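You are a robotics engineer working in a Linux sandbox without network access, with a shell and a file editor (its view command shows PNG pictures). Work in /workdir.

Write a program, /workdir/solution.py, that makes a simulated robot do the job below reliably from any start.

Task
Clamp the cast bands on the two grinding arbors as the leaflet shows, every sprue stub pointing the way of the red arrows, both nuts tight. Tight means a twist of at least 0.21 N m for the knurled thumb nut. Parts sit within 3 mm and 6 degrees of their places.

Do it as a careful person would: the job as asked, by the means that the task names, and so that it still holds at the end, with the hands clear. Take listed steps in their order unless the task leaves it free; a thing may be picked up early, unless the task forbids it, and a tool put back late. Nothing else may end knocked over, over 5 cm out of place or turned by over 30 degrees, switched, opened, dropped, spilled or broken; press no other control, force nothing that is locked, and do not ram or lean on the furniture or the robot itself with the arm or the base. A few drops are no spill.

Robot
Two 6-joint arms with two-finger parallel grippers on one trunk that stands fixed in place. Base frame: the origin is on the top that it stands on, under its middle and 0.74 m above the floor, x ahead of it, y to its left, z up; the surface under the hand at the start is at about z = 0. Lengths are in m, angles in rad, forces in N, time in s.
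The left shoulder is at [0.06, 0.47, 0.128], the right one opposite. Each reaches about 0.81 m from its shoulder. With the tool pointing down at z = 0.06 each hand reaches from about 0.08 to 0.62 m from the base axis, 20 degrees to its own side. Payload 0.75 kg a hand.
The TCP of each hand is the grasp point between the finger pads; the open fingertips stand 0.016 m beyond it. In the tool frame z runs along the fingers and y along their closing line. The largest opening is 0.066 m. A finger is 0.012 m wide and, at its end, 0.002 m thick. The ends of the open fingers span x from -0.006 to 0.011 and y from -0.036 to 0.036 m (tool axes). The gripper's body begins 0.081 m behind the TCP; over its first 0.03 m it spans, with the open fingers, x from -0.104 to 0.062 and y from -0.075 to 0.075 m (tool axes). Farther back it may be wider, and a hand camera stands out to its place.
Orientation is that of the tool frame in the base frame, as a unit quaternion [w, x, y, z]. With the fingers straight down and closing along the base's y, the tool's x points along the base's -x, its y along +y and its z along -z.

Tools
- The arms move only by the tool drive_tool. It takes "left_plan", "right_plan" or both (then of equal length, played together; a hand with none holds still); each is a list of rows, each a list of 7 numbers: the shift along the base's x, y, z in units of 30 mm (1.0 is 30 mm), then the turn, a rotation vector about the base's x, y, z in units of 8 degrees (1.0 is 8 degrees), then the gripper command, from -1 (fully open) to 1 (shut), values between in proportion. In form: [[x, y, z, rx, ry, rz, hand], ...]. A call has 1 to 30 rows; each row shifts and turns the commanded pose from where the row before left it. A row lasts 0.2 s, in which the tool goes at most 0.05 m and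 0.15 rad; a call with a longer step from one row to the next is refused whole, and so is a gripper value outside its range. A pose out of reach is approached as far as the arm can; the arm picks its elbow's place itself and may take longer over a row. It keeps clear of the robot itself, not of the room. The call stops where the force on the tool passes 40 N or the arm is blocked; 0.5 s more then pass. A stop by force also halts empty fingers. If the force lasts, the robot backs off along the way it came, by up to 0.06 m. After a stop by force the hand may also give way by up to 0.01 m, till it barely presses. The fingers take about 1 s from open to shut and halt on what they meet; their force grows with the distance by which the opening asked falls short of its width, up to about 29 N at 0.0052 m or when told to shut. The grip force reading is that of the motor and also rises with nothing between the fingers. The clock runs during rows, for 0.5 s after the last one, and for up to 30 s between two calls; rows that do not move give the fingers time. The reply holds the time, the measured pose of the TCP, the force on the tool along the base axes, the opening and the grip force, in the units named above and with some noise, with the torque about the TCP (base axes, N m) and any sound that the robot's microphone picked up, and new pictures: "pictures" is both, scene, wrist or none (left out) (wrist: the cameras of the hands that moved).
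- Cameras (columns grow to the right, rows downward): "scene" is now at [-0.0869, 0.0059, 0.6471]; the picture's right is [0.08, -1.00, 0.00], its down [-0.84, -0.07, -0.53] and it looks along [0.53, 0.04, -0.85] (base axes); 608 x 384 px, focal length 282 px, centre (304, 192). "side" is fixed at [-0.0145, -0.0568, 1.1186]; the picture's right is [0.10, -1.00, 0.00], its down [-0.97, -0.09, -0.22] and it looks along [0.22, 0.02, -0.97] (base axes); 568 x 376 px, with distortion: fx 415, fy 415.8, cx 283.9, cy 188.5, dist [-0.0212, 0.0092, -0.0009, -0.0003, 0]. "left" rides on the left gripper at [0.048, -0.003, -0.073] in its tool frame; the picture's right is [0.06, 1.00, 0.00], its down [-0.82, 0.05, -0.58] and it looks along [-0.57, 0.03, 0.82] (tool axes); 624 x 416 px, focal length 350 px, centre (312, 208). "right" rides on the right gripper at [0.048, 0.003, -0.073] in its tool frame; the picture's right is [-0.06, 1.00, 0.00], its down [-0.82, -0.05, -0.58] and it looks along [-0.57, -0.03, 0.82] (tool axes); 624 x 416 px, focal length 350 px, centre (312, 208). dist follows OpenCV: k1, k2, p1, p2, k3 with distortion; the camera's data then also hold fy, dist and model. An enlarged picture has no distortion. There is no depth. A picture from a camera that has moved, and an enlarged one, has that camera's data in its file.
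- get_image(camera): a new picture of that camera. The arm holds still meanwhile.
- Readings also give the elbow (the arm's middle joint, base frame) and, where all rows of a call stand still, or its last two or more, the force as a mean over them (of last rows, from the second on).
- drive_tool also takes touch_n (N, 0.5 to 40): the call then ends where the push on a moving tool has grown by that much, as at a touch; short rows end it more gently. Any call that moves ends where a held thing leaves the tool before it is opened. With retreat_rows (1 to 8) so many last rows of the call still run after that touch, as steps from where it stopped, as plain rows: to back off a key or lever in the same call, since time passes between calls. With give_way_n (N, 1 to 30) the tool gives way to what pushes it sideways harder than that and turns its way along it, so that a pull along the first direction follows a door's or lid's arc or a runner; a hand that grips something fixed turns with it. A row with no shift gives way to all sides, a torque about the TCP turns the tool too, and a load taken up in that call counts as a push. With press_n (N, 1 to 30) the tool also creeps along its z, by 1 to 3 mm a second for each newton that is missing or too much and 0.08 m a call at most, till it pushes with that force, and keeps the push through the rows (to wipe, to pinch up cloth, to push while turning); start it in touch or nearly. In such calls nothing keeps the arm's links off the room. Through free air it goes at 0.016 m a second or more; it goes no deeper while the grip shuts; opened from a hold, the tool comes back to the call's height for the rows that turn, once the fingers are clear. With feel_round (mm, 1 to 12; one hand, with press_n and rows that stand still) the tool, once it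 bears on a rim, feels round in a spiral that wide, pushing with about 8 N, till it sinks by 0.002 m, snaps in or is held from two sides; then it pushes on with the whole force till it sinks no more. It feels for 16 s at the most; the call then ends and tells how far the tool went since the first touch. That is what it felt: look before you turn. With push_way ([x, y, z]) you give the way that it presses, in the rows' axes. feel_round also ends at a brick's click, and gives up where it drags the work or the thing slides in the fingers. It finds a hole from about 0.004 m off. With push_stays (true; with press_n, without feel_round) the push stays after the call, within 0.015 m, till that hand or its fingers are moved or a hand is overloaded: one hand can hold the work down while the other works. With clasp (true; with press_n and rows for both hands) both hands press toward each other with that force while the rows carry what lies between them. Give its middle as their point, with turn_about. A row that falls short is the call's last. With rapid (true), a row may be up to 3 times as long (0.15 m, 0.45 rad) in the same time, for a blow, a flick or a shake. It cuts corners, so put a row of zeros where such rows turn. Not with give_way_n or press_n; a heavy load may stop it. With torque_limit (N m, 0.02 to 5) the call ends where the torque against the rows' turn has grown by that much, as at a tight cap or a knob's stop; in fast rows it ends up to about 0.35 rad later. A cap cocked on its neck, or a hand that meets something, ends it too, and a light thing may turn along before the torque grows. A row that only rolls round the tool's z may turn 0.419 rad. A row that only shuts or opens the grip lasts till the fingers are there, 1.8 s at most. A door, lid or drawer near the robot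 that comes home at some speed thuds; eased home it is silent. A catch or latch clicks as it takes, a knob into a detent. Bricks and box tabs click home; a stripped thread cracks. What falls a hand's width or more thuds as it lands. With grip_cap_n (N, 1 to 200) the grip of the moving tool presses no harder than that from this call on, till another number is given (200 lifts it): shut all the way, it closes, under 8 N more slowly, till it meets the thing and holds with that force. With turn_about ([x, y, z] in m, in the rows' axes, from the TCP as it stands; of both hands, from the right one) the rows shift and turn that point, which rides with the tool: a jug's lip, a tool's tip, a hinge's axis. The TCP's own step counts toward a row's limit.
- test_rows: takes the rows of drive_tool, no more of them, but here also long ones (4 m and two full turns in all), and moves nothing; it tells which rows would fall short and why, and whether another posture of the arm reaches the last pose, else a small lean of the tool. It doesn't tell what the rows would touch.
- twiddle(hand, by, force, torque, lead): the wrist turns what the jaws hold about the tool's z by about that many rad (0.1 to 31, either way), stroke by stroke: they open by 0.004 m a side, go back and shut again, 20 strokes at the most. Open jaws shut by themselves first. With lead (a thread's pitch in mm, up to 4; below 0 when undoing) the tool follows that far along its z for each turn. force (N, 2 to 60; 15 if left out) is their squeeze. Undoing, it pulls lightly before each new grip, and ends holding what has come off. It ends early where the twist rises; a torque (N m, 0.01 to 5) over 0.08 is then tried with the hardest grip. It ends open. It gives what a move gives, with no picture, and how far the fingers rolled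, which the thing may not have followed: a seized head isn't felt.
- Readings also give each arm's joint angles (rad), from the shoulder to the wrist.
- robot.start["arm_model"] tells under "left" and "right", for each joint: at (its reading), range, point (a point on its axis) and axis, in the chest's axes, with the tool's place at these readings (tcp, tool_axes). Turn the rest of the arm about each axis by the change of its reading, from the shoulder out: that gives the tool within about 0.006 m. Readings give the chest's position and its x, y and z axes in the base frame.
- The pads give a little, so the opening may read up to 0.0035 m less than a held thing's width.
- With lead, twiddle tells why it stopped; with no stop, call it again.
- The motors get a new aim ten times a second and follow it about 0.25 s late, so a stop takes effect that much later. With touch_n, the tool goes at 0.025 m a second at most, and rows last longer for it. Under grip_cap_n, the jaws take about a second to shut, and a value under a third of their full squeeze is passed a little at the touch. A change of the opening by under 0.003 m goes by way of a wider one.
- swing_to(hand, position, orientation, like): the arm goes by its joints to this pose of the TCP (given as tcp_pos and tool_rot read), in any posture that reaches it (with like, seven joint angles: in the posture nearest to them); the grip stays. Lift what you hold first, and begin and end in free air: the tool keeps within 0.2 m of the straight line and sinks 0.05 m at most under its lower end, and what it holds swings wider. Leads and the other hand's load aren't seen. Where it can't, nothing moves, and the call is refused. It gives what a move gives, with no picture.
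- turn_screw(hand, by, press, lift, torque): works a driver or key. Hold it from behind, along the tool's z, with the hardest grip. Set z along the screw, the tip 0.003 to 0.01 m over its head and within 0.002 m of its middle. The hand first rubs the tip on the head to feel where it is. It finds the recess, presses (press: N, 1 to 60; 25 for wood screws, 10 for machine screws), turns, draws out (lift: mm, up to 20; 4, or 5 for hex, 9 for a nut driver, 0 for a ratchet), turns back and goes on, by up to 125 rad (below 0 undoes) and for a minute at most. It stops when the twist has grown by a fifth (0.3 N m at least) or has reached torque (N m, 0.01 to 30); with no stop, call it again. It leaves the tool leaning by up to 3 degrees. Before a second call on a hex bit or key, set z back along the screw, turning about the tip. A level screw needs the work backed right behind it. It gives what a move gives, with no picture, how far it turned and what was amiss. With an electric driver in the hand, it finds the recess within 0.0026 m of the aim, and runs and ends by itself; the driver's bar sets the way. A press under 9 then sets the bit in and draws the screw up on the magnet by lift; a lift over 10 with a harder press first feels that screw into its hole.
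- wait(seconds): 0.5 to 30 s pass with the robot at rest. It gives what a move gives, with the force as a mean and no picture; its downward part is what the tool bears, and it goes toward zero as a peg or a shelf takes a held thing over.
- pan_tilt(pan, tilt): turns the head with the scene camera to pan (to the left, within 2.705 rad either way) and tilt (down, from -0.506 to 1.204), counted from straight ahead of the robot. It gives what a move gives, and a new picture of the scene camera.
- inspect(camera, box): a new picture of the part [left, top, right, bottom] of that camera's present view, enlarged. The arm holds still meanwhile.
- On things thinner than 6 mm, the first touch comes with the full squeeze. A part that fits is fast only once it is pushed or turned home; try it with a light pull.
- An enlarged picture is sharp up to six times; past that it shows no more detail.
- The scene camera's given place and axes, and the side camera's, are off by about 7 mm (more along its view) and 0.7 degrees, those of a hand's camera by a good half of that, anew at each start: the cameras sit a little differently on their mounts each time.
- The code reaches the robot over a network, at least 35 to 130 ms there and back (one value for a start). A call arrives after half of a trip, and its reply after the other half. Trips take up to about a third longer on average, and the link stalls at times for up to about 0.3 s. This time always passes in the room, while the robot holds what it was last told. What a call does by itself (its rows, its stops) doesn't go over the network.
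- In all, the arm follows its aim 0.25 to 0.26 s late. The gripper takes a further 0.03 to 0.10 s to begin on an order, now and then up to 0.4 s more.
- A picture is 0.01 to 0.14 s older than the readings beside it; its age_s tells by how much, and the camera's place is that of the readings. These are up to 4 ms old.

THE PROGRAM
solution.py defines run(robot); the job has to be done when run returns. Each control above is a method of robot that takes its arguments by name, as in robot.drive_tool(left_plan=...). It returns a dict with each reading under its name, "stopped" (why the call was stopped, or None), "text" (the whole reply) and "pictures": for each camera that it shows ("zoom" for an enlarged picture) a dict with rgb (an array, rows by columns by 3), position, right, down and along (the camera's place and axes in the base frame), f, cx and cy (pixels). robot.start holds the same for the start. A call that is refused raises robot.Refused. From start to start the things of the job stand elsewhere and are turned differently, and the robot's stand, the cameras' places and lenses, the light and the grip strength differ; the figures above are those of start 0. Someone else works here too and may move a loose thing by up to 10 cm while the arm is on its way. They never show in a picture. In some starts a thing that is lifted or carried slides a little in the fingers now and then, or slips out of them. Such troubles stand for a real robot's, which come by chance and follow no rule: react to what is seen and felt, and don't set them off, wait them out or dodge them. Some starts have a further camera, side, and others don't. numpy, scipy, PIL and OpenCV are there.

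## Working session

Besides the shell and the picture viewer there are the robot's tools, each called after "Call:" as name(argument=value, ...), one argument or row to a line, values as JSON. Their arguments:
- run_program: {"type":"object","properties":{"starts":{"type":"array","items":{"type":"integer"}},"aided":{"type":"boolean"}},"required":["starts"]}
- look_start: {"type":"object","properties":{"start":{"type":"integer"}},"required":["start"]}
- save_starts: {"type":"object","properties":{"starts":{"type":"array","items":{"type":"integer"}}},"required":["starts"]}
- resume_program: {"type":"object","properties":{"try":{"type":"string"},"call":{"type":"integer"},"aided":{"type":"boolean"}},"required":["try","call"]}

Start 0 reads:
time_s: 0.0
left_tcp_pos: [0.3857, 0.3816, 0.2517]
left_tool_rot: [-0.01, 0.001, 1.0, 0.003]
left_contact_force: [-0.3, -0.1, 0.8]
left_ft_torque: [0.0, 0.0, 0.05]
left_finger_gap: 0.0657
left_grip_force: 0.0
left_joint angles: [0.265, -0.058, 0.0, 1.56, 0.0, 1.66, 0.262]
left_elbow: [0.1012, 0.4584, 0.4325]
right_tcp_pos: [0.3004, -0.4693, 0.3244]
right_tool_rot: [-0.008, -0.004, 1.0, -0.001]
right_contact_force: [0.0, -0.7, -1.2]
right_ft_torque: [-0.01, -0.01, -0.04]
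right_finger_gap: 0.0658
right_grip_force: 0.0
right_joint angles: [0.005, -0.332, 0.0, 1.588, -0.002, 1.902, -0.005]
right_elbow: [0.0198, -0.4721, 0.4312]
chest position: [-0.0001, -0.0002, 0.1279]
chest axes: [[1.0, 0.0, 0.0], [0.0, 1.0, 0.0], [0.0, 0.0, 1.0]]
head pan, tilt: [0.08, 1.011]
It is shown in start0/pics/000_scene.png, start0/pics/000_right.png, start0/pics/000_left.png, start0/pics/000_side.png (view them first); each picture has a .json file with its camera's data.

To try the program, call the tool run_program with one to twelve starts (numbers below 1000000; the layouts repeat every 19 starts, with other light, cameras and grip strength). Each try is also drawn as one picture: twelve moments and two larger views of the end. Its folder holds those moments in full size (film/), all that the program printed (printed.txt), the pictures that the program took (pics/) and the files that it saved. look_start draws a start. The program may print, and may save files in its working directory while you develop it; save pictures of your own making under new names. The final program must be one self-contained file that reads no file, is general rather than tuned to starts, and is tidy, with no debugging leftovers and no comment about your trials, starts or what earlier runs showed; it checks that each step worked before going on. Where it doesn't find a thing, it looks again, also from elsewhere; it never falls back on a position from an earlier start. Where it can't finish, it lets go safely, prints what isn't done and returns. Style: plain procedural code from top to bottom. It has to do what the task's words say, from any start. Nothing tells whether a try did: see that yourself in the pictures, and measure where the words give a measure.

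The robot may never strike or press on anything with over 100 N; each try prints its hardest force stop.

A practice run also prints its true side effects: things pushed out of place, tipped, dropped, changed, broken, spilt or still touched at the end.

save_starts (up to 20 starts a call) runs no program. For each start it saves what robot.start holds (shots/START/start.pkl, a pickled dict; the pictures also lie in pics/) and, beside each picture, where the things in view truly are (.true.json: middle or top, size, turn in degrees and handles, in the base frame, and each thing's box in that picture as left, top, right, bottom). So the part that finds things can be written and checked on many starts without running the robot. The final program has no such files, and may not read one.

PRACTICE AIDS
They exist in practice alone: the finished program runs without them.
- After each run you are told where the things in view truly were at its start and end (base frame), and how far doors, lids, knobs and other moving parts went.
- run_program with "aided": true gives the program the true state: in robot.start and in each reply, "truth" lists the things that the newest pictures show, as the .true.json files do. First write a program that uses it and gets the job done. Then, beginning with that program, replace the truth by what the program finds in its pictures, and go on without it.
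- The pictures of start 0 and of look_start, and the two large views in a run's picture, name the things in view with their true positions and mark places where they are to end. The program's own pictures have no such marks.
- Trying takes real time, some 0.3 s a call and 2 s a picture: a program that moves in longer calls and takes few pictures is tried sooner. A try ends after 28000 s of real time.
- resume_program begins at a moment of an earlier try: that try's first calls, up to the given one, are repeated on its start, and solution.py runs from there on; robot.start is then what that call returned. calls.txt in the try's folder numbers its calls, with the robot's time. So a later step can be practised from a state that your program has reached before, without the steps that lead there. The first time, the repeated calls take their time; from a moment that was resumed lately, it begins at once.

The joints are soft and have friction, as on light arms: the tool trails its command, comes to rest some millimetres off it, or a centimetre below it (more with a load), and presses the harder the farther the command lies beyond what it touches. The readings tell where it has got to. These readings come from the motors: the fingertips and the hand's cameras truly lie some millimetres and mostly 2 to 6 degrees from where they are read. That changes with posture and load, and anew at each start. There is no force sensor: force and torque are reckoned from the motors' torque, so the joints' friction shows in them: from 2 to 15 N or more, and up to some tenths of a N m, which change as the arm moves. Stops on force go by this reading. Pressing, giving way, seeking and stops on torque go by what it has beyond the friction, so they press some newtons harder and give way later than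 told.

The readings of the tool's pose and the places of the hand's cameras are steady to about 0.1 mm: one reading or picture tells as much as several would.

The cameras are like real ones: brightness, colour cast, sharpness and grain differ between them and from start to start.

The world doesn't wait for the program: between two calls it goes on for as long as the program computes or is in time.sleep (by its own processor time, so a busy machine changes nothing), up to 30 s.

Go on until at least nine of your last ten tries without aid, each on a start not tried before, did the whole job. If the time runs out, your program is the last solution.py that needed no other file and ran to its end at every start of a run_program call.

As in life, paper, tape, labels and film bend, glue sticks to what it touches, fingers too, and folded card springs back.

```bash
cd /workdir; ls -laR . | head -50; cat start0/pics/*.json; nproc; free -g; python3 -c "import cv2, scipy, numpy; print(cv2.__version__, scipy.__version__, numpy.__version__)"
```

```text
.:
total 16
drwxr-xr-x  4 agent agent 4096 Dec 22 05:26 .
drwxr-xr-x 22 root  root  4096 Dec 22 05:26 ..
drwxr-xr-x  2 agent agent 4096 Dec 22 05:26 pics
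drwxr-xr-x  3 agent agent 4096 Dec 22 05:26 start0

./pics:
total 8
drwxr-xr-x 2 agent agent 4096 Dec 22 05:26 .
drwxr-xr-x 4 agent agent 4096 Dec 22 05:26 ..

./start0:
total 12
drwxr-xr-x 3 agent agent 4096 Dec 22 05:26 .
drwxr-xr-x 4 agent agent 4096 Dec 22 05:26 ..
drwxr-xr-x 2 agent agent 4096 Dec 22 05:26 pics

./start0/pics:
total 1112
drwxr-xr-x 2 agent agent   4096 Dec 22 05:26 .
drwxr-xr-x 3 agent agent   4096 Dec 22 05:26 ..
-rw-r--r-- 1 agent agent    198 Jan  1  1970 000_left.json
-rw-r--r-- 1 agent agent 251241 Jan  1  1970 000_left.png
-rw-r--r-- 1 agent agent    200 Jan  1  1970 000_right.json
-rw-r--r-- 1 agent agent 260225 Jan  1  1970 000_right.png
-rw-r--r-- 1 agent agent    198 Jan  1  1970 000_scene.json
-rw-r--r-- 1 agent agent 304143 Jan  1  1970 000_scene.png
-rw-r--r-- 1 agent agent    279 Jan  1  1970 000_side.json
-rw-r--r-- 1 agent agent 288664 Jan  1  1970 000_side.png
{"position": [0.3388, 0.3791, 0.3258], "right": [-0.0584, 0.9983, 0.0067], "down": [0.8285, 0.0447, 0.5583], "along": [0.5571, 0.0382, -0.8296], "f": 350.4, "cx": 312.0, "cy": 208.0, "age_s": 0.027}{"position": [0.2538, -0.4671, 0.3984], "right": [0.0511, 0.9987, -0.0029], "down": [0.8272, -0.0406, 0.5606], "along": [0.5597, -0.031, -0.8282], "f": 350.4, "cx": 312.0, "cy": 208.0, "age_s": 0.049}{"position": [-0.0869, 0.0059, 0.6471], "right": [0.0806, -0.9967, 0.0], "down": [-0.8446, -0.0683, -0.531], "along": [0.5293, 0.0428, -0.8474], "f": 282.5, "cx": 304.0, "cy": 192.0, "age_s": 0.032}{"position": [-0.0145, -0.0568, 1.1186], "right": [0.0954, -0.9954, 0.0], "down": [-0.9701, -0.093, -0.2241], "along": [0.2231, 0.0214, -0.9746], "f": 415.0, "cx": 283.9, "cy": 188.5, "fy": 415.8, "dist": [-0.0212, 0.0092, -0.0009, -0.0003, 0], "model": "radial", "age_s": 0.081}2
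               total        used        free      shared  buff/cache   available
Mem:               3           0           3           0           0           3
Swap:              0           0           0
4.12.0 1.16.1 2.3.5
```

View /workdir/start0/pics/000_scene.png

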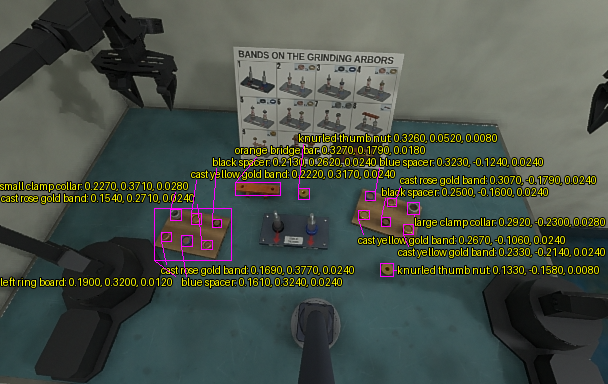

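View /workdir/start0/pics/000_side.png

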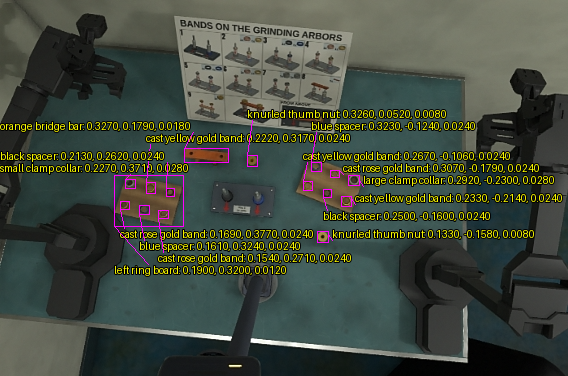

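View /workdir/start0/pics/000_left.png

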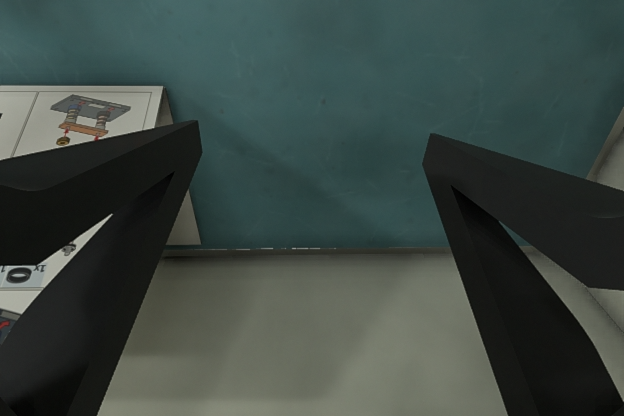

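View /workdir/start0/pics/000_right.png

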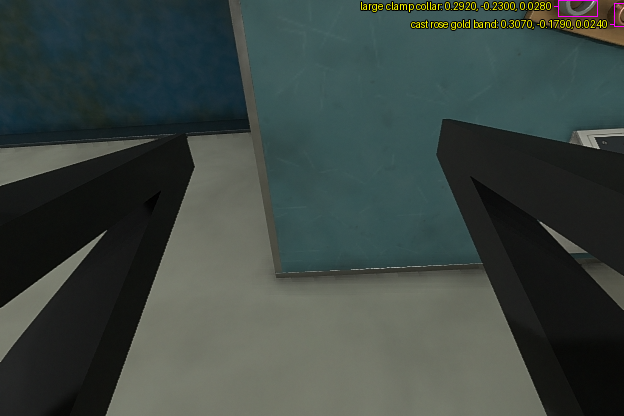

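Call:
save_starts(
  starts=[0,1,2,3,4,5,6,7,8,9,10,11,12,13,14,15,16,17,18],
)

```text
shots/0: start.pkl, pics/000_scene.true.json, pics/000_right.true.json, pics/000_left.true.json, pics/000_side.true.json
shots/1: start.pkl, pics/000_scene.true.json, pics/000_right.true.json, pics/000_left.true.json, pics/000_side.true.json
shots/2: start.pkl, pics/000_scene.true.json, pics/000_right.true.json, pics/000_left.true.json, pics/000_side.true.json
shots/3: start.pkl, pics/000_scene.true.json, pics/000_right.true.json, pics/000_left.true.json, pics/000_side.true.json
shots/4: start.pkl, pics/000_scene.true.json, pics/000_right.true.json, pics/000_left.true.json, pics/000_side.true.json
shots/5: start.pkl, pics/000_scene.true.json, pics/000_right.true.json, pics/000_left.true.json, pics/000_side.true.json
shots/6: start.pkl, pics/000_scene.true.json, pics/000_right.true.json, pics/000_left.true.json, pics/000_side.true.json
shots/7: start.pkl, pics/000_scene.true.json, pics/000_right.true.json, pics/000_left.true.json, pics/000_side.true.json
shots/8: start.pkl, pics/000_scene.true.json, pics/000_right.true.json, pics/000_left.true.json, pics/000_side.true.json
shots/9: start.pkl, pics/000_scene.true.json, pics/000_right.true.json, pics/000_left.true.json, pics/000_side.true.json
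shots/10: start.pkl, pics/000_scene.true.json, pics/000_right.true.json, pics/000_left.true.json, pics/000_side.true.json
shots/11: start.pkl, pics/000_scene.true.json, pics/000_right.true.json, pics/000_left.true.json, pics/000_side.true.json
shots/12: start.pkl, pics/000_scene.true.json, pics/000_right.true.json, pics/000_left.true.json, pics/000_side.true.json
shots/13: start.pkl, pics/000_scene.true.json, pics/000_right.true.json, pics/000_left.true.json, pics/000_side.true.json
shots/14: start.pkl, pics/000_scene.true.json, pics/000_right.true.json, pics/000_left.true.json, pics/000_side.true.json
shots/15: start.pkl, pics/000_scene.true.json, pics/000_right.true.json, pics/000_left.true.json, pics/000_side.true.json
shots/16: start.pkl, pics/000_scene.true.json, pics/000_right.true.json, pics/000_left.true.json, pics/000_side.true.json
shots/17: start.pkl, pics/000_scene.true.json, pics/000_right.true.json, pics/000_left.true.json, pics/000_side.true.json
shots/18: start.pkl, pics/000_scene.true.json, pics/000_right.true.json, pics/000_left.true.json, pics/000_side.true.json
```

```bash
cd /workdir; cat > solution.py <<'EOF'
import numpy as np, pickle
def run(robot):
    print(robot.start.keys())
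    print(robot.start['text'])
    print(robot.start['arm_model'])
    print([m for m in dir(robot) if not m.startswith('_')])
    r = robot.pan_tilt(pan=0.0, tilt=0.85)
    print(r.keys())
    r = robot.inspect(camera='scene', box=[215,70,395,215])
    print(r['text'])
    print({k:v for k,v in r['pictures']['zoom'].items() if k!='rgb'}, r['pictures']['zoom']['rgb'].shape)
    for b in ([215,80,315,145],[300,80,400,145],[215,130,315,195],[300,130,400,195],[215,160,315,225],[300,160,400,225],[255,240,355,305]):
        r = robot.inspect(camera='scene', box=b)
        print({k:v for k,v in r['pictures']['zoom'].items() if k!='rgb'}, r['pictures']['zoom']['rgb'].shape)
EOF
```

```text
(no output)
```

Call:
run_program(
  starts=[0],
  aided=true,
)

```text
start 0: the program ran to its end; ended at 2 s after 9 calls; force stops 0; side effects: none; picture: runs/002_start0/film.png
truly, at the start (base frame, m): cast rose gold band middle [0.169, 0.377, 0.024], turned -57.0 degrees; blue spacer middle [0.161, 0.324, 0.024], turned 150.0 degrees; cast rose gold band middle [0.154, 0.271, 0.024], turned 97.0 degrees; small clamp collar middle [0.227, 0.371, 0.028], turned -32.0 degrees; cast yellow gold band middle [0.222, 0.317, 0.024], turned 21.0 degrees; black spacer middle [0.213, 0.262, 0.024], turned 174.0 degrees; cast yellow gold band middle [0.267, -0.106, 0.024], turned 64.0 degrees; black spacer middle [0.25, -0.16, 0.024], turned 11.0 degrees; cast yellow gold band middle [0.233, -0.214, 0.024], turned -142.0 degrees; blue spacer middle [0.323, -0.124, 0.024], turned -65.0 degrees; cast rose gold band middle [0.307, -0.179, 0.024], turned -118.0 degrees; large clamp collar middle [0.292, -0.23, 0.028], turned 89.0 degrees; orange bridge bar middle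 [0.327, 0.179, 0.018], turned -91.0 degrees; knurled thumb nut middle [0.326, 0.052, 0.008], turned -29.0 degrees; knurled thumb nut middle [0.133, -0.158, 0.008], turned -95.0 degrees; left ring board middle [0.19, 0.32, 0.012], turned -97.0 degrees
truly, at the end (base frame, m): cast rose gold band middle [0.169, 0.377, 0.024], turned -57.0 degrees; blue spacer middle [0.161, 0.324, 0.024], turned 150.0 degrees; cast rose gold band middle [0.154, 0.271, 0.024], turned 97.0 degrees; small clamp collar middle [0.227, 0.371, 0.028], turned -32.0 degrees; cast yellow gold band middle [0.222, 0.317, 0.024], turned 21.0 degrees; black spacer middle [0.213, 0.262, 0.024], turned 174.0 degrees; cast yellow gold band middle [0.267, -0.106, 0.024], turned 64.0 degrees; black spacer middle [0.25, -0.16, 0.024], turned 11.0 degrees; cast yellow gold band middle [0.233, -0.214, 0.024], turned -142.0 degrees; blue spacer middle [0.323, -0.124, 0.024], turned -65.0 degrees; cast rose gold band middle [0.307, -0.179, 0.024], turned -118.0 degrees; large clamp collar middle [0.292, -0.23, 0.028], turned 89.0 degrees; orange bridge bar middle [0.327, 0.179, 0.018], turned -91.0 degrees; knurled thumb nut middle [0.326, 0.052, 0.008], turned -29.0 degrees; knurled thumb nut middle [0.133, -0.158, 0.008], turned -95.0 degrees; left ring board middle [0.19, 0.32, 0.012], turned -97.0 degrees
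eft_finger_gap', 'left_grip_force', 'left_joint angles', 'left_elbow', 'right_tcp_pos', 'right_tool_rot', 'right_contact_force', 'right_ft_torque', 'right_finger_gap', 'right_grip_force', 'right_joint angles', 'right_elbow', 'chest position', 'chest axes', 'head pan, tilt', 'truth', 'pictures'])
2.65 times; it has an f, cx and cy of its own
{'position': array([-0.0765,  0.    ,  0.6597]), 'right': array([ 8.e-04, -1.e+00,  0.e+00]), 'down': array([-7.521e-01, -6.000e-04, -6.591e-01]), 'along': array([ 6.591e-01,  5.000e-04, -7.521e-01]), 'f': 748.2, 'cx': 301.4, 'cy': 323.1, 'age_s': 0.022} (384, 608, 3)
{'position': array([-0.0765,  0.    ,  0.6597]), 'right': array([ 8.e-04, -1.e+00,  0.e+00]), 'down': array([-7.521e-01, -6.000e-04, -6.591e-01]), 'along': array([ 6.591e-01,  5.000e-04, -7.521e-01]), 'f': 1669.1, 'cx': 534.4, 'cy': 661.7, 'age_s': 0.029} (384, 608, 3)
{'position': array([-0.0765,  0.    ,  0.6597]), 'right': array([ 8.e-04, -1.e+00,  0.e+00]), 'down': array([-7.521e-01, -6.000e-04, -6.591e-01]), 'along': array([ 6.591e-01,  5.000e-04, -7.521e-01]), 'f': 1669.1, 'cx': 32.2, 'cy': 661.7, 'age_s': 0.025} (384, 608, 3)
{'position': array([-0.0765,  0.    ,  0.6597]), 'right': array([ 8.e-04, -1.e+00,  0.e+00]), 'down': array([-7.521e-01, -6.000e-04, -6.591e-01]), 'along': array([ 6.591e-01,  5.000e-04, -7.521e-01]), 'f': 1669.1, 'cx': 534.4, 'cy': 366.3, 'age_s': 0.031} (384, 608, 3)
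{'position': array([-0.0765,  0.    ,  0.6597]), 'right': array([ 8.e-04, -1.e+00,  0.e+00]), 'down': array([-7.521e-01, -6.000e-04, -6.591e-01]), 'along': array([ 6.591e-01,  5.000e-04, -7.521e-01]), 'f': 1669.1, 'cx': 32.2, 'cy': 366.3, 'age_s': 0.034} (384, 608, 3)
{'position': array([-0.0765,  0.    ,  0.6597]), 'right': array([ 8.e-04, -1.e+00,  0.e+00]), 'down': array([-7.521e-01, -6.000e-04, -6.591e-01]), 'along': array([ 6.591e-01,  5.000e-04, -7.521e-01]), 'f': 1669.1, 'cx': 534.4, 'cy': 189.0, 'age_s': 0.041} (384, 608, 3)
{'position': array([-0.0765,  0.    ,  0.6597]), 'right': array([ 8.e-04, -1.e+00,  0.e+00]), 'down': array([-7.521e-01, -6.000e-04, -6.591e-01]), 'along': array([ 6.591e-01,  5.000e-04, -7.521e-01]), 'f': 1669.1, 'cx': 32.2, 'cy': 189.0, 'age_s': 0.047} (384, 608, 3)
{'position': array([-0.0765,  0.    ,  0.6597]), 'right': array([ 8.e-04, -1.e+00,  0.e+00]), 'down': array([-7.521e-01, -6.000e-04, -6.591e-01]), 'along': array([ 6.591e-01,  5.000e-04, -7.521e-01]), 'f': 1669.1, 'cx': 298.1, 'cy': -283.6, 'age_s': 0.043} (384, 608, 3)
```

```bash
cd /workdir; ls -R runs/002_start0; cat runs/002_start0/printed.txt | head -60; cat runs/002_start0/calls.txt; cat shots/0/pics/000_scene.true.json
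```

```text
runs/002_start0:
calls.txt
film
film.png
pics
printed.txt
solution.py

runs/002_start0/film:
00_0s.png
01_0s.png
02_0s.png
03_1s.png
04_1s.png
05_1s.png
06_1s.png
07_1s.png
08_1s.png
09_2s.png
10_2s.png
11_2s.png

runs/002_start0/pics:
000_left.json
000_left.png
000_right.json
000_right.png
000_scene.json
000_scene.png
000_side.json
000_side.png
001_scene.json
001_scene.png
002_zoom.json
002_zoom.png
003_zoom.json
003_zoom.png
004_zoom.json
004_zoom.png
005_zoom.json
005_zoom.png
006_zoom.json
006_zoom.png
007_zoom.json
007_zoom.png
008_zoom.json
008_zoom.png
009_zoom.json
009_zoom.png
dict_keys(['stopped', 'text', 'time_s', 'left_tcp_pos', 'left_tool_rot', 'left_contact_force', 'left_ft_torque', 'left_finger_gap', 'left_grip_force', 'left_joint angles', 'left_elbow', 'right_tcp_pos', 'right_tool_rot', 'right_contact_force', 'right_ft_torque', 'right_finger_gap', 'right_grip_force', 'right_joint angles', 'right_elbow', 'chest position', 'chest axes', 'head pan, tilt', 'truth', 'pictures', 'arm_model'])
time_s: 0.0
left_tcp_pos: [0.3857, 0.3816, 0.2517]
left_tool_rot: [-0.01, 0.001, 1.0, 0.003]
left_contact_force: [-0.3, -0.1, 0.8]
left_ft_torque: [0.0, 0.0, 0.05]
left_finger_gap: 0.0657
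left_grip_force: 0.0
left_joint angles: [0.265, -0.058, 0.0, 1.56, 0.0, 1.66, 0.262]
left_elbow: [0.1012, 0.4584, 0.4325]
right_tcp_pos: [0.3004, -0.4693, 0.3244]
right_tool_rot: [-0.008, -0.004, 1.0, -0.001]
right_contact_force: [0.0, -0.7, -1.2]
right_ft_torque: [-0.01, -0.01, -0.04]
right_finger_gap: 0.0658
right_grip_force: 0.0
right_joint angles: [0.005, -0.332, 0.0, 1.588, -0.002, 1.902, -0.005]
right_elbow: [0.0198, -0.4721, 0.4312]
chest position: [-0.0001, -0.0002, 0.1279]
chest axes: [[1.0, 0.0, 0.0], [0.0, 1.0, 0.0], [0.0, 0.0, 1.0]]
head pan, tilt: [0.08, 1.011]
{'left': {'at': [0.26494, -0.05794, 0.0, 1.5598, -0.00035, 1.65981, 0.26232], 'range': [[-3.05433, 3.05433], [-1.81514, 1.22173], [0.0, 0.0], [0.03491, 3.10669], [-3.05433, 3.05433], [-1.8326, 2.19911], [-3.05433, 3.05433]], 'point': [[0.06, 0.47, -0.048], [0.06, 0.47, 0.0], [0.06, 0.47, 0.0], [0.1006, 0.459, 0.303], [0.2932, 0.4067, 0.3167], [0.3895, 0.3806, 0.3236], [0.3874, 0.3812, 0.2189]], 'axis': [[0.0, 0.0, -1.0], [0.2618, 0.9651, 0.0], [0.0, 0.0, 0.0], [0.2618, 0.9651, 0.0], [-0.9628, 0.2612, -0.0687], [0.2618, 0.9651, 0.0004], [0.0194, -0.0056, 0.9998]], 'slides': [False, False, False, False, False, False, False], 'tcp': [0.3857, 0.3817, 0.1239], 'tool_axes': [[-0.9998, 0.0016, 0.0187], [0.0017, 1.0, 0.0056], [-0.0186, 0.0056, -0.9998]]}, 'right': {'at': [0.00436, -0.33249, 0.0, 1.58773, -0.00209, 1.90258, -0.00524], 'range': [[-3.05433, 3.05433], [-1.81514, 1.22173], [0.0, 0.0], [0.03491, 3.10669], [-3.05433, 3.05433], [-1.8326, 2.19911], [-3.05433, 3.05433]], 'point': [[0.06, -0.47, -0.048], [0.06, -0.47, 0.0], [0.06, -0.47, 0.0], [0.0184, -0.4702, 0.303], [0.2085, -0.4693, 0.3651], [0.3036, -0.4689, 0.3961], [0.3019, -0.4691, 0.2914]], 'axis': [[0.0, 0.0, 1.0], [-0.0044, 1.0, 0.0], [0.0, 0.0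, 0.0], [-0.0044, 1.0, 0.0], [0.9506, 0.0042, 0.3103], [-0.0038, 1.0, -0.002], [-0.0163, -0.0021, -0.9999]], 'slides': [False, False, False, False, False, False, False], 'tcp': [0.3004, -0.4693, 0.1964], 'tool_axes': [[-0.9998, -0.0082, 0.0155], [-0.0082, 1.0, -0.0019], [-0.0155, -0.002, -0.9999]]}}
['Refused', 'start']
dict_keys(['stopped', 'text', 'time_s', 'left_tcp_pos', 'left_tool_rot', 'left_contact_force', 'left_ft_torque', 'left_finger_gap', 'left_grip_force', 'left_joint angles', 'left_elbow', 'right_tcp_pos', 'right_tool_rot', 'right_contact_force', 'right_ft_torque', 'right_finger_gap', 'right_grip_force', 'right_joint angles', 'right_elbow', 'chest position', 'chest axes', 'head pan, tilt', 'truth', 'pictures'])
2.65 times; it has an f, cx and cy of its own
{'position': array([-0.0765,  0.    ,  0.6597]), 'right': array([ 8.e-04, -1.e+00,  0.e+00]), 'down': array([-7.521e-01, -6.000e-04, -6.591e-01]), 'along': array([ 6.591e-01,  5.000e-04, -7.521e-01]), 'f': 748.2, 'cx': 301.4, 'cy': 323.1, 'age_s': 0.022} (384, 608, 3)
{'position': array([-0.0765,  0.    ,  0.6597]), 'right': array([ 8.e-04, -1.e+00,  0.e+00]), 'down': array([-7.521e-01, -6.000e-04, -6.591e-01]), 'along': array([ 6.591e-01,  5.000e-04, -7.521e-01]), 'f': 1669.1, 'cx': 534.4, 'cy': 661.7, 'age_s': 0.029} (384, 608, 3)
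{'position': array([-0.0765,  0.    ,  0.6597]), 'right': array([ 8.e-04, -1.e+00,  0.e+00]), 'down': array([-7.521e-01, -6.000e-04, -6.591e-01]), 'along': array([ 6.591e-01,  5.000e-04, -7.521e-01]), 'f': 1669.1, 'cx': 32.2, 'cy': 661.7, 'age_s': 0.025} (384, 608, 3)
{'position': array([-0.0765,  0.    ,  0.6597]), 'right': array([ 8.e-04, -1.e+00,  0.e+00]), 'down': array([-7.521e-01, -6.000e-04, -6.591e-01]), 'along': array([ 6.591e-01,  5.000e-04, -7.521e-01]), 'f': 1669.1, 'cx': 534.4, 'cy': 366.3, 'age_s': 0.031} (384, 608, 3)
{'position': array([-0.0765,  0.    ,  0.6597]), 'right': array([ 8.e-04, -1.e+00,  0.e+00]), 'down': array([-7.521e-01, -6.000e-04, -6.591e-01]), 'along': array([ 6.591e-01,  5.000e-04, -7.521e-01]), 'f': 1669.1, 'cx': 32.2, 'cy': 366.3, 'age_s': 0.034} (384, 608, 3)
{'position': array([-0.0765,  0.    ,  0.6597]), 'right': array([ 8.e-04, -1.e+00,  0.e+00]), 'down': array([-7.521e-01, -6.000e-04, -6.591e-01]), 'along': array([ 6.591e-01,  5.000e-04, -7.521e-01]), 'f': 1669.1, 'cx': 534.4, 'cy': 189.0, 'age_s': 0.041} (384, 608, 3)
{'position': array([-0.0765,  0.    ,  0.6597]), 'right': array([ 8.e-04, -1.e+00,  0.e+00]), 'down': array([-7.521e-01, -6.000e-04, -6.591e-01]), 'along': array([ 6.591e-01,  5.000e-04, -7.521e-01]), 'f': 1669.1, 'cx': 32.2, 'cy': 189.0, 'age_s': 0.047} (384, 608, 3)
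{'position': array([-0.0765,  0.    ,  0.6597]), 'right': array([ 8.e-04, -1.e+00,  0.e+00]), 'down': array([-7.521e-01, -6.000e-04, -6.591e-01]), 'along': array([ 6.591e-01,  5.000e-04, -7.521e-01]), 'f': 1669.1, 'cx': 298.1, 'cy': -283.6, 'age_s': 0.043} (384, 608, 3)
1 1.2 s pan_tilt
2 1.4 s inspect
3 1.5 s inspect
4 1.6 s inspect
5 1.8 s inspect
6 1.9 s inspect
7 2.1 s inspect
8 2.2 s inspect
9 2.4 s inspect
{"time_s": 0.0, "things": [{"name": "cast rose gold band", "centre": [0.169, 0.377, 0.024], "size": [0.026, 0.021, 0.006], "yaw": -57.0, "tilt": 0, "foot_top_z": [0.021, 0.028], "box": [161, 232, 171, 241]}, {"name": "blue spacer", "centre": [0.161, 0.324, 0.024], "size": [0.025, 0.024, 0.006], "yaw": 150.0, "tilt": 0, "foot_top_z": [0.021, 0.027], "box": [181, 235, 192, 246]}, {"name": "cast rose gold band", "centre": [0.154, 0.271, 0.024], "size": [0.026, 0.021, 0.006], "yaw": 97.0, "tilt": 0, "foot_top_z": [0.021, 0.028], "box": [201, 240, 212, 249]}, {"name": "small clamp collar", "centre": [0.227, 0.371, 0.028], "size": [0.024, 0.022, 0.014], "yaw": -32.0, "tilt": 0, "foot_top_z": [0.021, 0.035], "box": [170, 209, 181, 220]}, {"name": "cast yellow gold band", "centre": [0.222, 0.317, 0.024], "size": [0.029, 0.025, 0.006], "yaw": 21.0, "tilt": 0, "foot_top_z": [0.021, 0.028], "box": [191, 213, 201, 224]}, {"name": "black spacer", "centre": [0.213, 0.262, 0.024], "size": [0.021, 0.02, 0.006], "yaw": 174.0, "tilt": 0, "foot_top_z": [0.021, 0.027], "box": [212, 219, 221, 227]}, {"name": "cast yellow gold band", "centre": [0.267, -0.106, 0.024], "size": [0.029, 0.025, 0.006], "yaw": 64.0, "tilt": 0, "foot_top_z": [0.021, 0.028], "box": [358, 210, 369, 219]}, {"name": "black spacer", "centre": [0.25, -0.16, 0.024], "size": [0.021, 0.02, 0.006], "yaw": 11.0, "tilt":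 0, "foot_top_z": [0.021, 0.027], "box": [381, 217, 390, 226]}, {"name": "cast yellow gold band", "centre": [0.233, -0.214, 0.024], "size": [0.029, 0.025, 0.006], "yaw": -142.0, "tilt": 0, "foot_top_z": [0.021, 0.028], "box": [403, 224, 413, 234]}, {"name": "blue spacer", "centre": [0.323, -0.124, 0.024], "size": [0.025, 0.024, 0.006], "yaw": -65.0, "tilt": 0, "foot_top_z": [0.021, 0.027], "box": [365, 191, 375, 200]}, {"name": "cast rose gold band", "centre": [0.307, -0.179, 0.024], "size": [0.026, 0.021, 0.006], "yaw": -118.0, "tilt": 0, "foot_top_z": [0.021, 0.028], "box": [387, 198, 396, 206]}, {"name": "large clamp collar", "centre": [0.292, -0.23, 0.028], "size": [0.027, 0.026, 0.014], "yaw": 89.0, "tilt": 0, "foot_top_z": [0.021, 0.035], "box": [407, 202, 419, 214]}, {"name": "orange bridge bar", "centre": [0.327, 0.179, 0.018], "size": [0.12, 0.026, 0.008], "yaw": -91.0, "tilt": 0, "foot_top_z": [0.014, 0.022], "box": [235, 182, 280, 195]}, {"name": "knurled thumb nut", "centre": [0.326, 0.052, 0.008], "size": [0.028, 0.027, 0.016], "yaw": -29.0, "tilt": 0, "foot_top_z": [0.0, 0.016], "box": [298, 188, 309, 199]}, {"name": "knurled thumb nut", "centre": [0.133, -0.158, 0.008], "size": [0.028, 0.027, 0.016], "yaw": -95.0, "tilt": 0, "foot_top_z": [0.0, 0.016], "box": [380, 263, 393, 276]}, {"name": "left ring board", "centre": [0.19, 0.32, 0.012], "size": [0.16, 0.11, 0.024], "yaw": -97.0, "tilt": 0, "foot_top_z": [0.0, 0.025], "box": [154, 208, 231, 260]}]}
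```

View /workdir/runs/002_start0/pics/002_zoom.png

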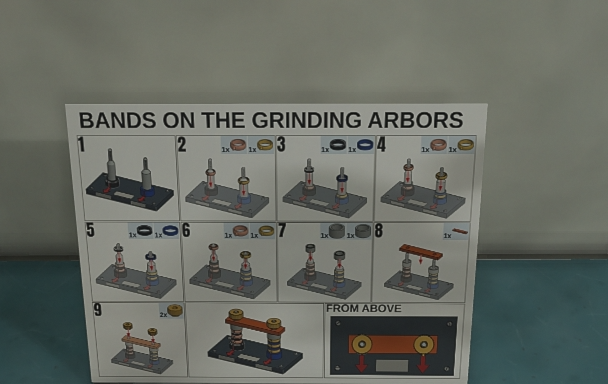

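```bash
cd /workdir; mkdir -p v; cat > tile.py <<'EOF'
import sys, cv2, numpy as np
def tile(files, cols, out, scale=1.0, label=True):
    ims=[]
    for f in files:
        im = cv2.imread(f) if isinstance(f,str) else f
        im = cv2.resize(im,None,fx=scale,fy=scale,interpolation=cv2.INTER_CUBIC if scale>1 else cv2.INTER_AREA)
        if label and isinstance(f,str): cv2.putText(im,'/'.join(f.split('/')[-3:]).replace('pics/','').replace('.png',''),(3,12),cv2.FONT_HERSHEY_SIMPLEX,0.4,(0,255,255),1)
        ims.append(im)
    h=max(i.shape[0] for i in ims); w=max(i.shape[1] for i in ims)
    rows=(len(ims)+cols-1)//cols
    o=np.zeros((rows*h,cols*w,3),np.uint8)
    for k,i in enumerate(ims):
        o[k//cols*h:k//cols*h+i.shape[0],k%cols*w:k%cols*w+i.shape[1]]=i
    cv2.imwrite(out,o)
if __name__=='__main__':
    tile(sys.argv[4:],int(sys.argv[2]),sys.argv[1],float(sys.argv[3]))
EOF
python3 tile.py v/a.png 2 1.3 runs/002_start0/pics/00[3-8]_zoom.png
```

```text
(no output)
```

View /workdir/v/a.png

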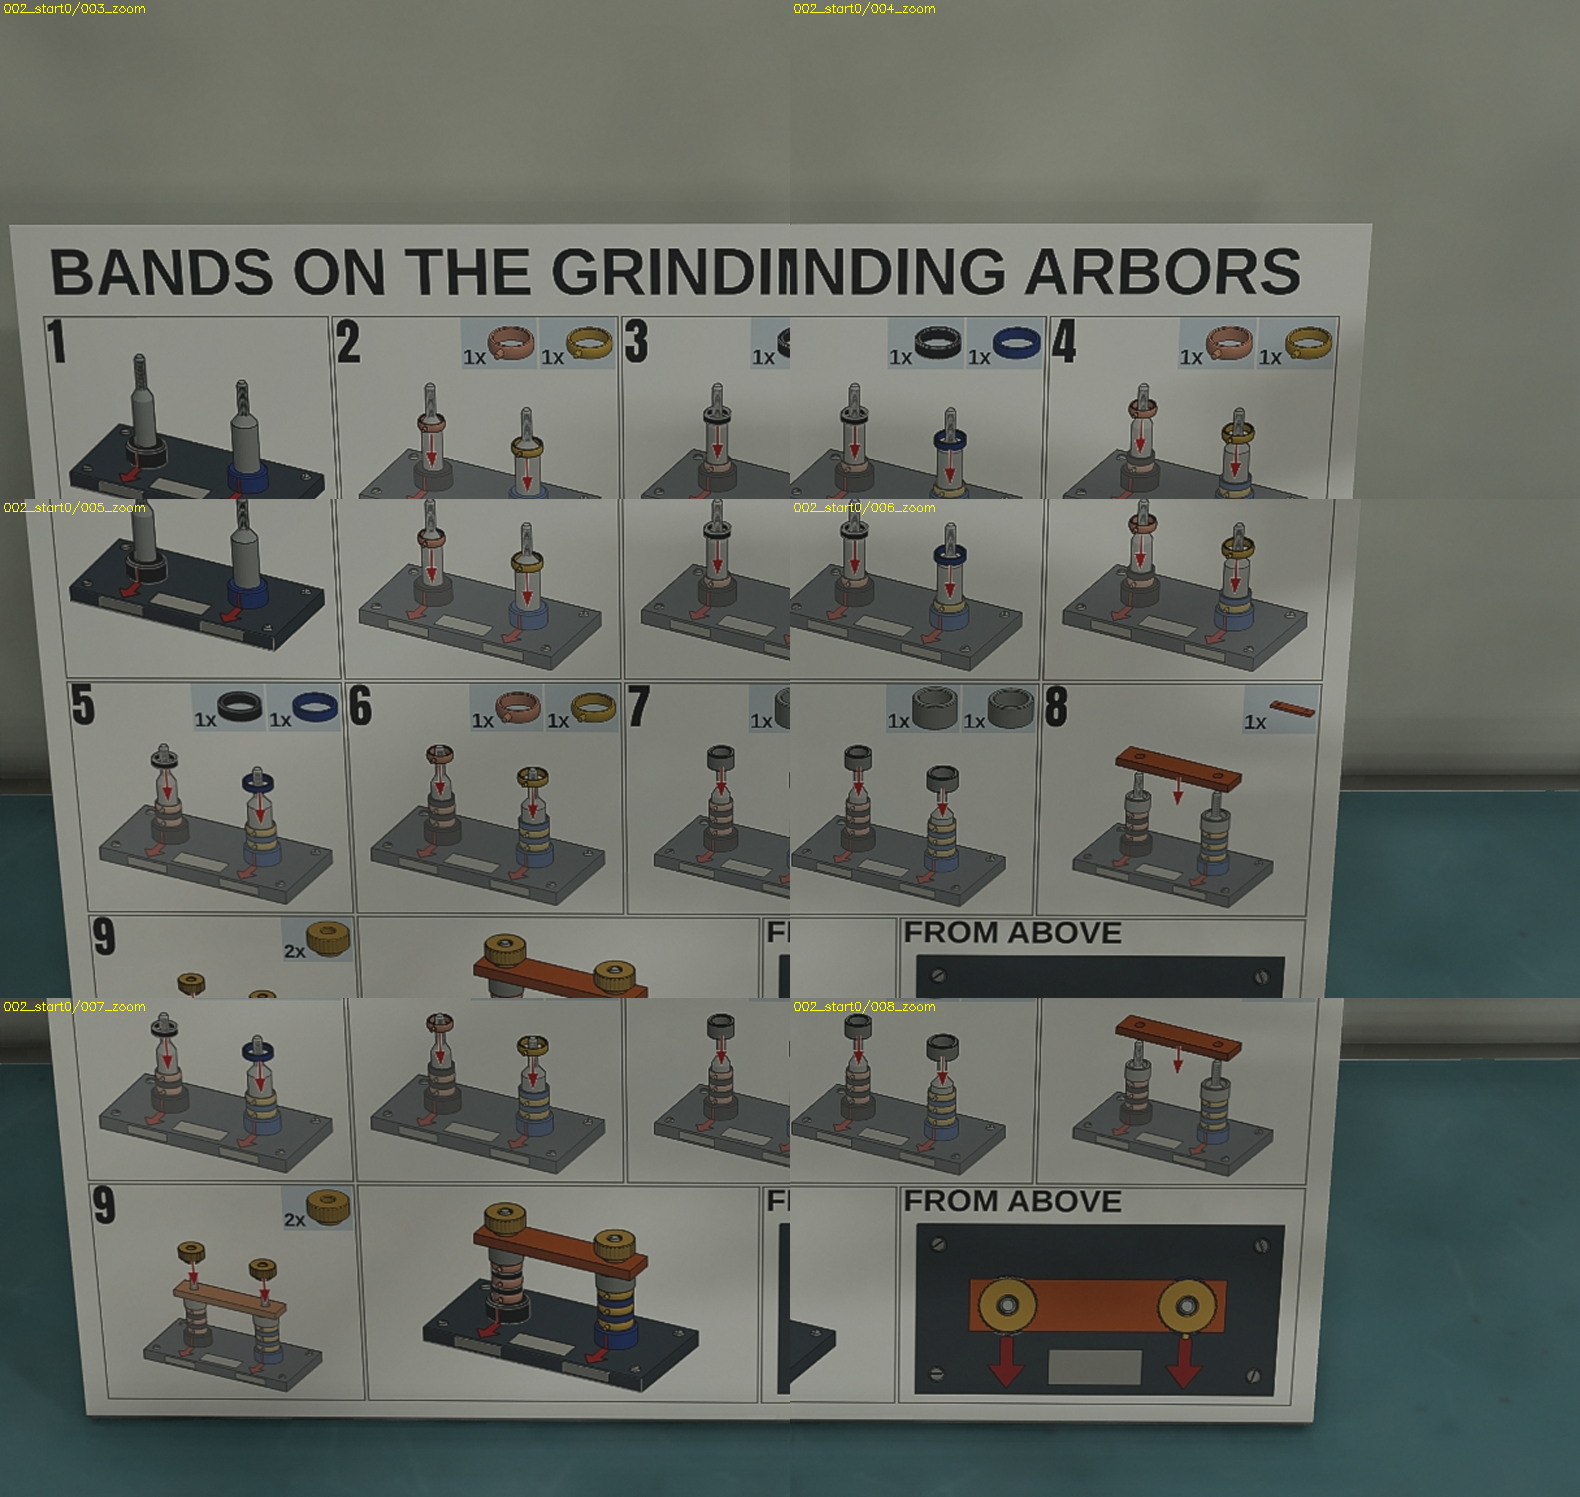

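View /workdir/runs/002_start0/pics/009_zoom.png

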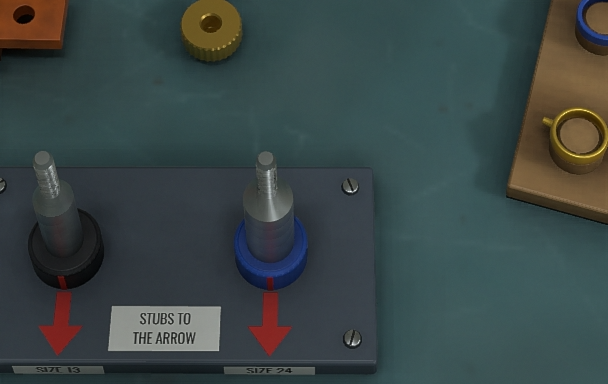

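```bash
cd /workdir; python3 tile.py v/a.png 3 1.0 shots/{1,2,3,4,5,6,7,8,9}/pics/000_scene.png;  python3 tile.py v/b.png 3 1.0 shots/{10,11,12,13,14,15,16,17,18}/pics/000_scene.png
python3 - <<'EOF'
import json,pickle,glob,numpy as np
for s in range(19):
    st=pickle.load(open(f'shots/{s}/start.pkl','rb'))
    th={}
    for f in glob.glob(f'shots/{s}/pics/*.true.json'):
        for t in json.load(open(f))['things']:
            th[(t['name'],tuple(t['centre']))]=t
    print(s, list(st['pictures']), st['chest position'], st['head pan, tilt'], st['left_tcp_pos'], st['right_tcp_pos'], len(th))
    print('   ', '; '.join(f"{k[0].replace('cast ','').replace(' band','').replace('knurled thumb ','').replace(' clamp collar','')[:12]} {k[1][0]:.3f},{k[1][1]:.3f}" + (f",{k[1][2]:.3f} y{v['yaw']:.0f}" if 'b' in k[0] and 'band' not in k[0] and 'spacer' not in k[0] and 'nut' not in k[0] else '') for k,v in th.items() if 'band' not in k[0] and 'spacer' not in k[0]))
EOF
```

```text
0 ['scene', 'right', 'left', 'side'] [-0.0001, -0.0002, 0.1279] [0.08, 1.011] [0.3857, 0.3816, 0.2517] [0.3004, -0.4693, 0.3244] 16
    small 0.227,0.371; large 0.292,-0.230; orange bridg 0.327,0.179,0.018 y-91; nut 0.326,0.052; nut 0.133,-0.158; left ring bo 0.190,0.320,0.012 y-97
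1 ['scene', 'right', 'left', 'side'] [0.0001, -0.0001, 0.128] [-0.187, 1.114] [0.3342, 0.1135, 0.2502] [0.3052, -0.1773, 0.2514] 16
    small 0.176,0.225; large 0.325,-0.316; orange bridg 0.385,-0.035,0.018 y-99; nut 0.357,0.168; nut 0.058,-0.237; right ring b 0.318,-0.254,0.012 y-112
2 ['scene', 'right', 'left', 'side'] [0.0002, -0.0001, 0.1279] [0.087, 1.072] [0.3018, 0.2904, 0.2844] [0.2849, -0.0385, 0.2496] 16
    small 0.267,0.332; large 0.211,-0.241; orange bridg 0.370,0.034,0.018 y-63; nut 0.323,-0.141; nut 0.399,-0.110; wooden rest 0.370,0.034
3 ['scene', 'right', 'left', 'side'] [0.0002, -0.0001, 0.1278] [-0.108, 1.145] [0.3419, 0.2412, 0.2521] [0.2721, -0.0963, 0.2905] 16
    small 0.147,0.217; large 0.261,-0.272; orange bridg 0.316,0.010,0.018 y-103; nut 0.284,0.175; nut 0.087,-0.256; wooden rest 0.316,0.010
4 ['scene', 'right', 'left', 'side'] [0.0001, -0.0001, 0.1279] [-0.396, 0.993] [0.3206, 0.1503, 0.2833] [0.3283, -0.128, 0.2507] 16
    small 0.319,0.196; large 0.146,-0.240; orange bridg 0.420,-0.043,0.018 y-84; nut 0.278,-0.160; nut 0.425,-0.229; wooden rest 0.420,-0.043
5 ['scene', 'right', 'left', 'side'] [-0.0, 0.0, 0.128] [-0.195, 1.161] [0.3091, 0.172, 0.2506] [0.336, -0.1064, 0.25] 16
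    small 0.371,0.232; large 0.185,-0.252; orange bridg 0.358,-0.118,0.018 y-75; nut 0.083,0.136; nut 0.151,-0.013; wooden rest 0.358,-0.118
6 ['scene', 'right', 'left', 'side'] [0.0001, -0.0, 0.128] [0.194, 1.105] [0.3078, 0.174, 0.2518] [0.2859, -0.0281, 0.2493] 16
    small 0.299,0.288; large 0.228,-0.194; orange bridg 0.368,-0.082,0.018 y-88; nut 0.173,0.272; nut 0.322,-0.206; left ring bo 0.271,0.232,0.012 y-88
7 ['scene', 'right', 'left', 'side'] [-0.0, -0.0, 0.1282] [-0.119, 1.066] [0.3453, 0.0733, 0.2496] [0.2982, -0.1903, 0.2514] 16
    small 0.213,0.180; large 0.388,-0.316; orange bridg 0.396,-0.054,0.018 y-96; nut 0.322,-0.036; nut 0.368,0.080; right ring b 0.334,-0.284,0.012 y-59
8 ['scene', 'right', 'left', 'side'] [-0.0001, -0.0002, 0.128] [0.129, 1.122] [0.3034, 0.1827, 0.2851] [0.3424, -0.0802, 0.2491] 16
    small 0.356,0.233; large 0.227,-0.260; orange bridg 0.304,0.005,0.018 y-94; nut 0.171,0.304; nut 0.028,-0.102; wooden rest 0.304,0.005
9 ['scene', 'right', 'left', 'side'] [0.0, -0.0001, 0.1279] [0.155, 1.201] [0.3838, 0.3092, 0.2519] [0.3438, -0.0755, 0.2496] 16
    small 0.169,0.251; large 0.143,-0.254; orange bridg 0.290,0.005,0.018 y-90; nut 0.252,0.124; nut 0.228,0.048; wooden rest 0.290,0.005
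10 ['scene', 'right', 'left', 'side'] [-0.0003, 0.0, 0.128] [0.129, 1.044] [0.3395, 0.2445, 0.2518] [0.2854, -0.0323, 0.2494] 16
    small 0.276,0.272; large 0.218,-0.219; orange bridg 0.334,-0.045,0.018 y-99; nut 0.142,0.234; nut 0.348,-0.169; wooden rest 0.334,-0.045
11 ['scene', 'right', 'left', 'side'] [0.0, 0.0001, 0.1278] [-0.466, 1.126] [0.3374, 0.1038, 0.2501] [0.3194, -0.1514, 0.2767] 16
    small 0.262,0.152; large 0.377,-0.276; orange bridg 0.423,0.033,0.018 y-95; nut 0.145,-0.012; nut 0.150,-0.163; wooden rest 0.423,0.033
12 ['scene', 'right', 'left', 'side'] [-0.0001, -0.0001, 0.128] [0.023, 1.155] [0.3252, 0.1384, 0.277] [0.3323, -0.1178, 0.2506] 16
    small 0.224,0.220; large 0.218,-0.266; orange bridg 0.276,-0.029,0.018 y-82; nut 0.280,-0.177; nut 0.094,-0.035; leaflet 0.466,0.002
13 ['scene', 'right', 'left', 'side'] [-0.0001, -0.0001, 0.128] [-0.145, 0.869] [0.3276, 0.1322, 0.2506] [0.3203, -0.1475, 0.2506] 16
    small 0.313,0.202; large 0.274,-0.324; orange bridg 0.363,-0.081,0.018 y-101; nut 0.422,-0.183; nut 0.370,-0.302; left ring bo 0.288,0.144,0.012 y-85
14 ['scene', 'right', 'left', 'side'] [0.0001, 0.0, 0.1282] [0.017, 1.119] [0.3255, 0.1374, 0.251] [0.3064, -0.1767, 0.2792] 16
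    small 0.244,0.227; large 0.243,-0.311; orange bridg 0.249,-0.063,0.018 y-67; nut 0.062,0.128; nut 0.316,-0.257; left ring bo 0.242,0.165,0.012 y-63
15 ['scene', 'right', 'left', 'side'] [-0.0, -0.0001, 0.1279] [0.084, 1.15] [0.3451, 0.2364, 0.2519] [0.285, -0.0357, 0.2496] 16
    small 0.155,0.264; large 0.154,-0.252; orange bridg 0.307,0.041,0.018 y-88; nut 0.319,-0.073; nut 0.273,-0.191; leaflet 0.458,-0.086
16 ['scene', 'right', 'left', 'side'] [0.0001, -0.0001, 0.1281] [0.03, 1.042] [0.3088, 0.1732, 0.2509] [0.2597, -0.1249, 0.2945] 16
    small 0.100,0.229; large 0.198,-0.316; orange bridg 0.286,0.053,0.018 y-92; nut 0.244,0.284; nut 0.244,-0.100; wooden rest 0.286,0.053
17 ['scene', 'right', 'left', 'side'] [0.0, 0.0, 0.128] [-0.075, 1.052] [0.3246, 0.1396, 0.2513] [0.3203, -0.1462, 0.251] 16
    small 0.222,0.207; large 0.345,-0.283; orange bridg 0.351,-0.059,0.018 y-89; nut 0.409,0.135; nut 0.201,-0.345; wooden rest 0.351,-0.059
18 ['scene', 'right', 'left', 'side'] [-0.0, -0.0001, 0.128] [-0.141, 1.164] [0.3115, 0.2801, 0.3049] [0.3005, -0.4692, 0.3241] 16
    small 0.173,0.285; large 0.139,-0.271; orange bridg 0.226,0.057,0.018 y-102; nut -0.049,0.227; nut 0.233,0.229; left ring bo 0.140,0.233,0.012 y-94
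```

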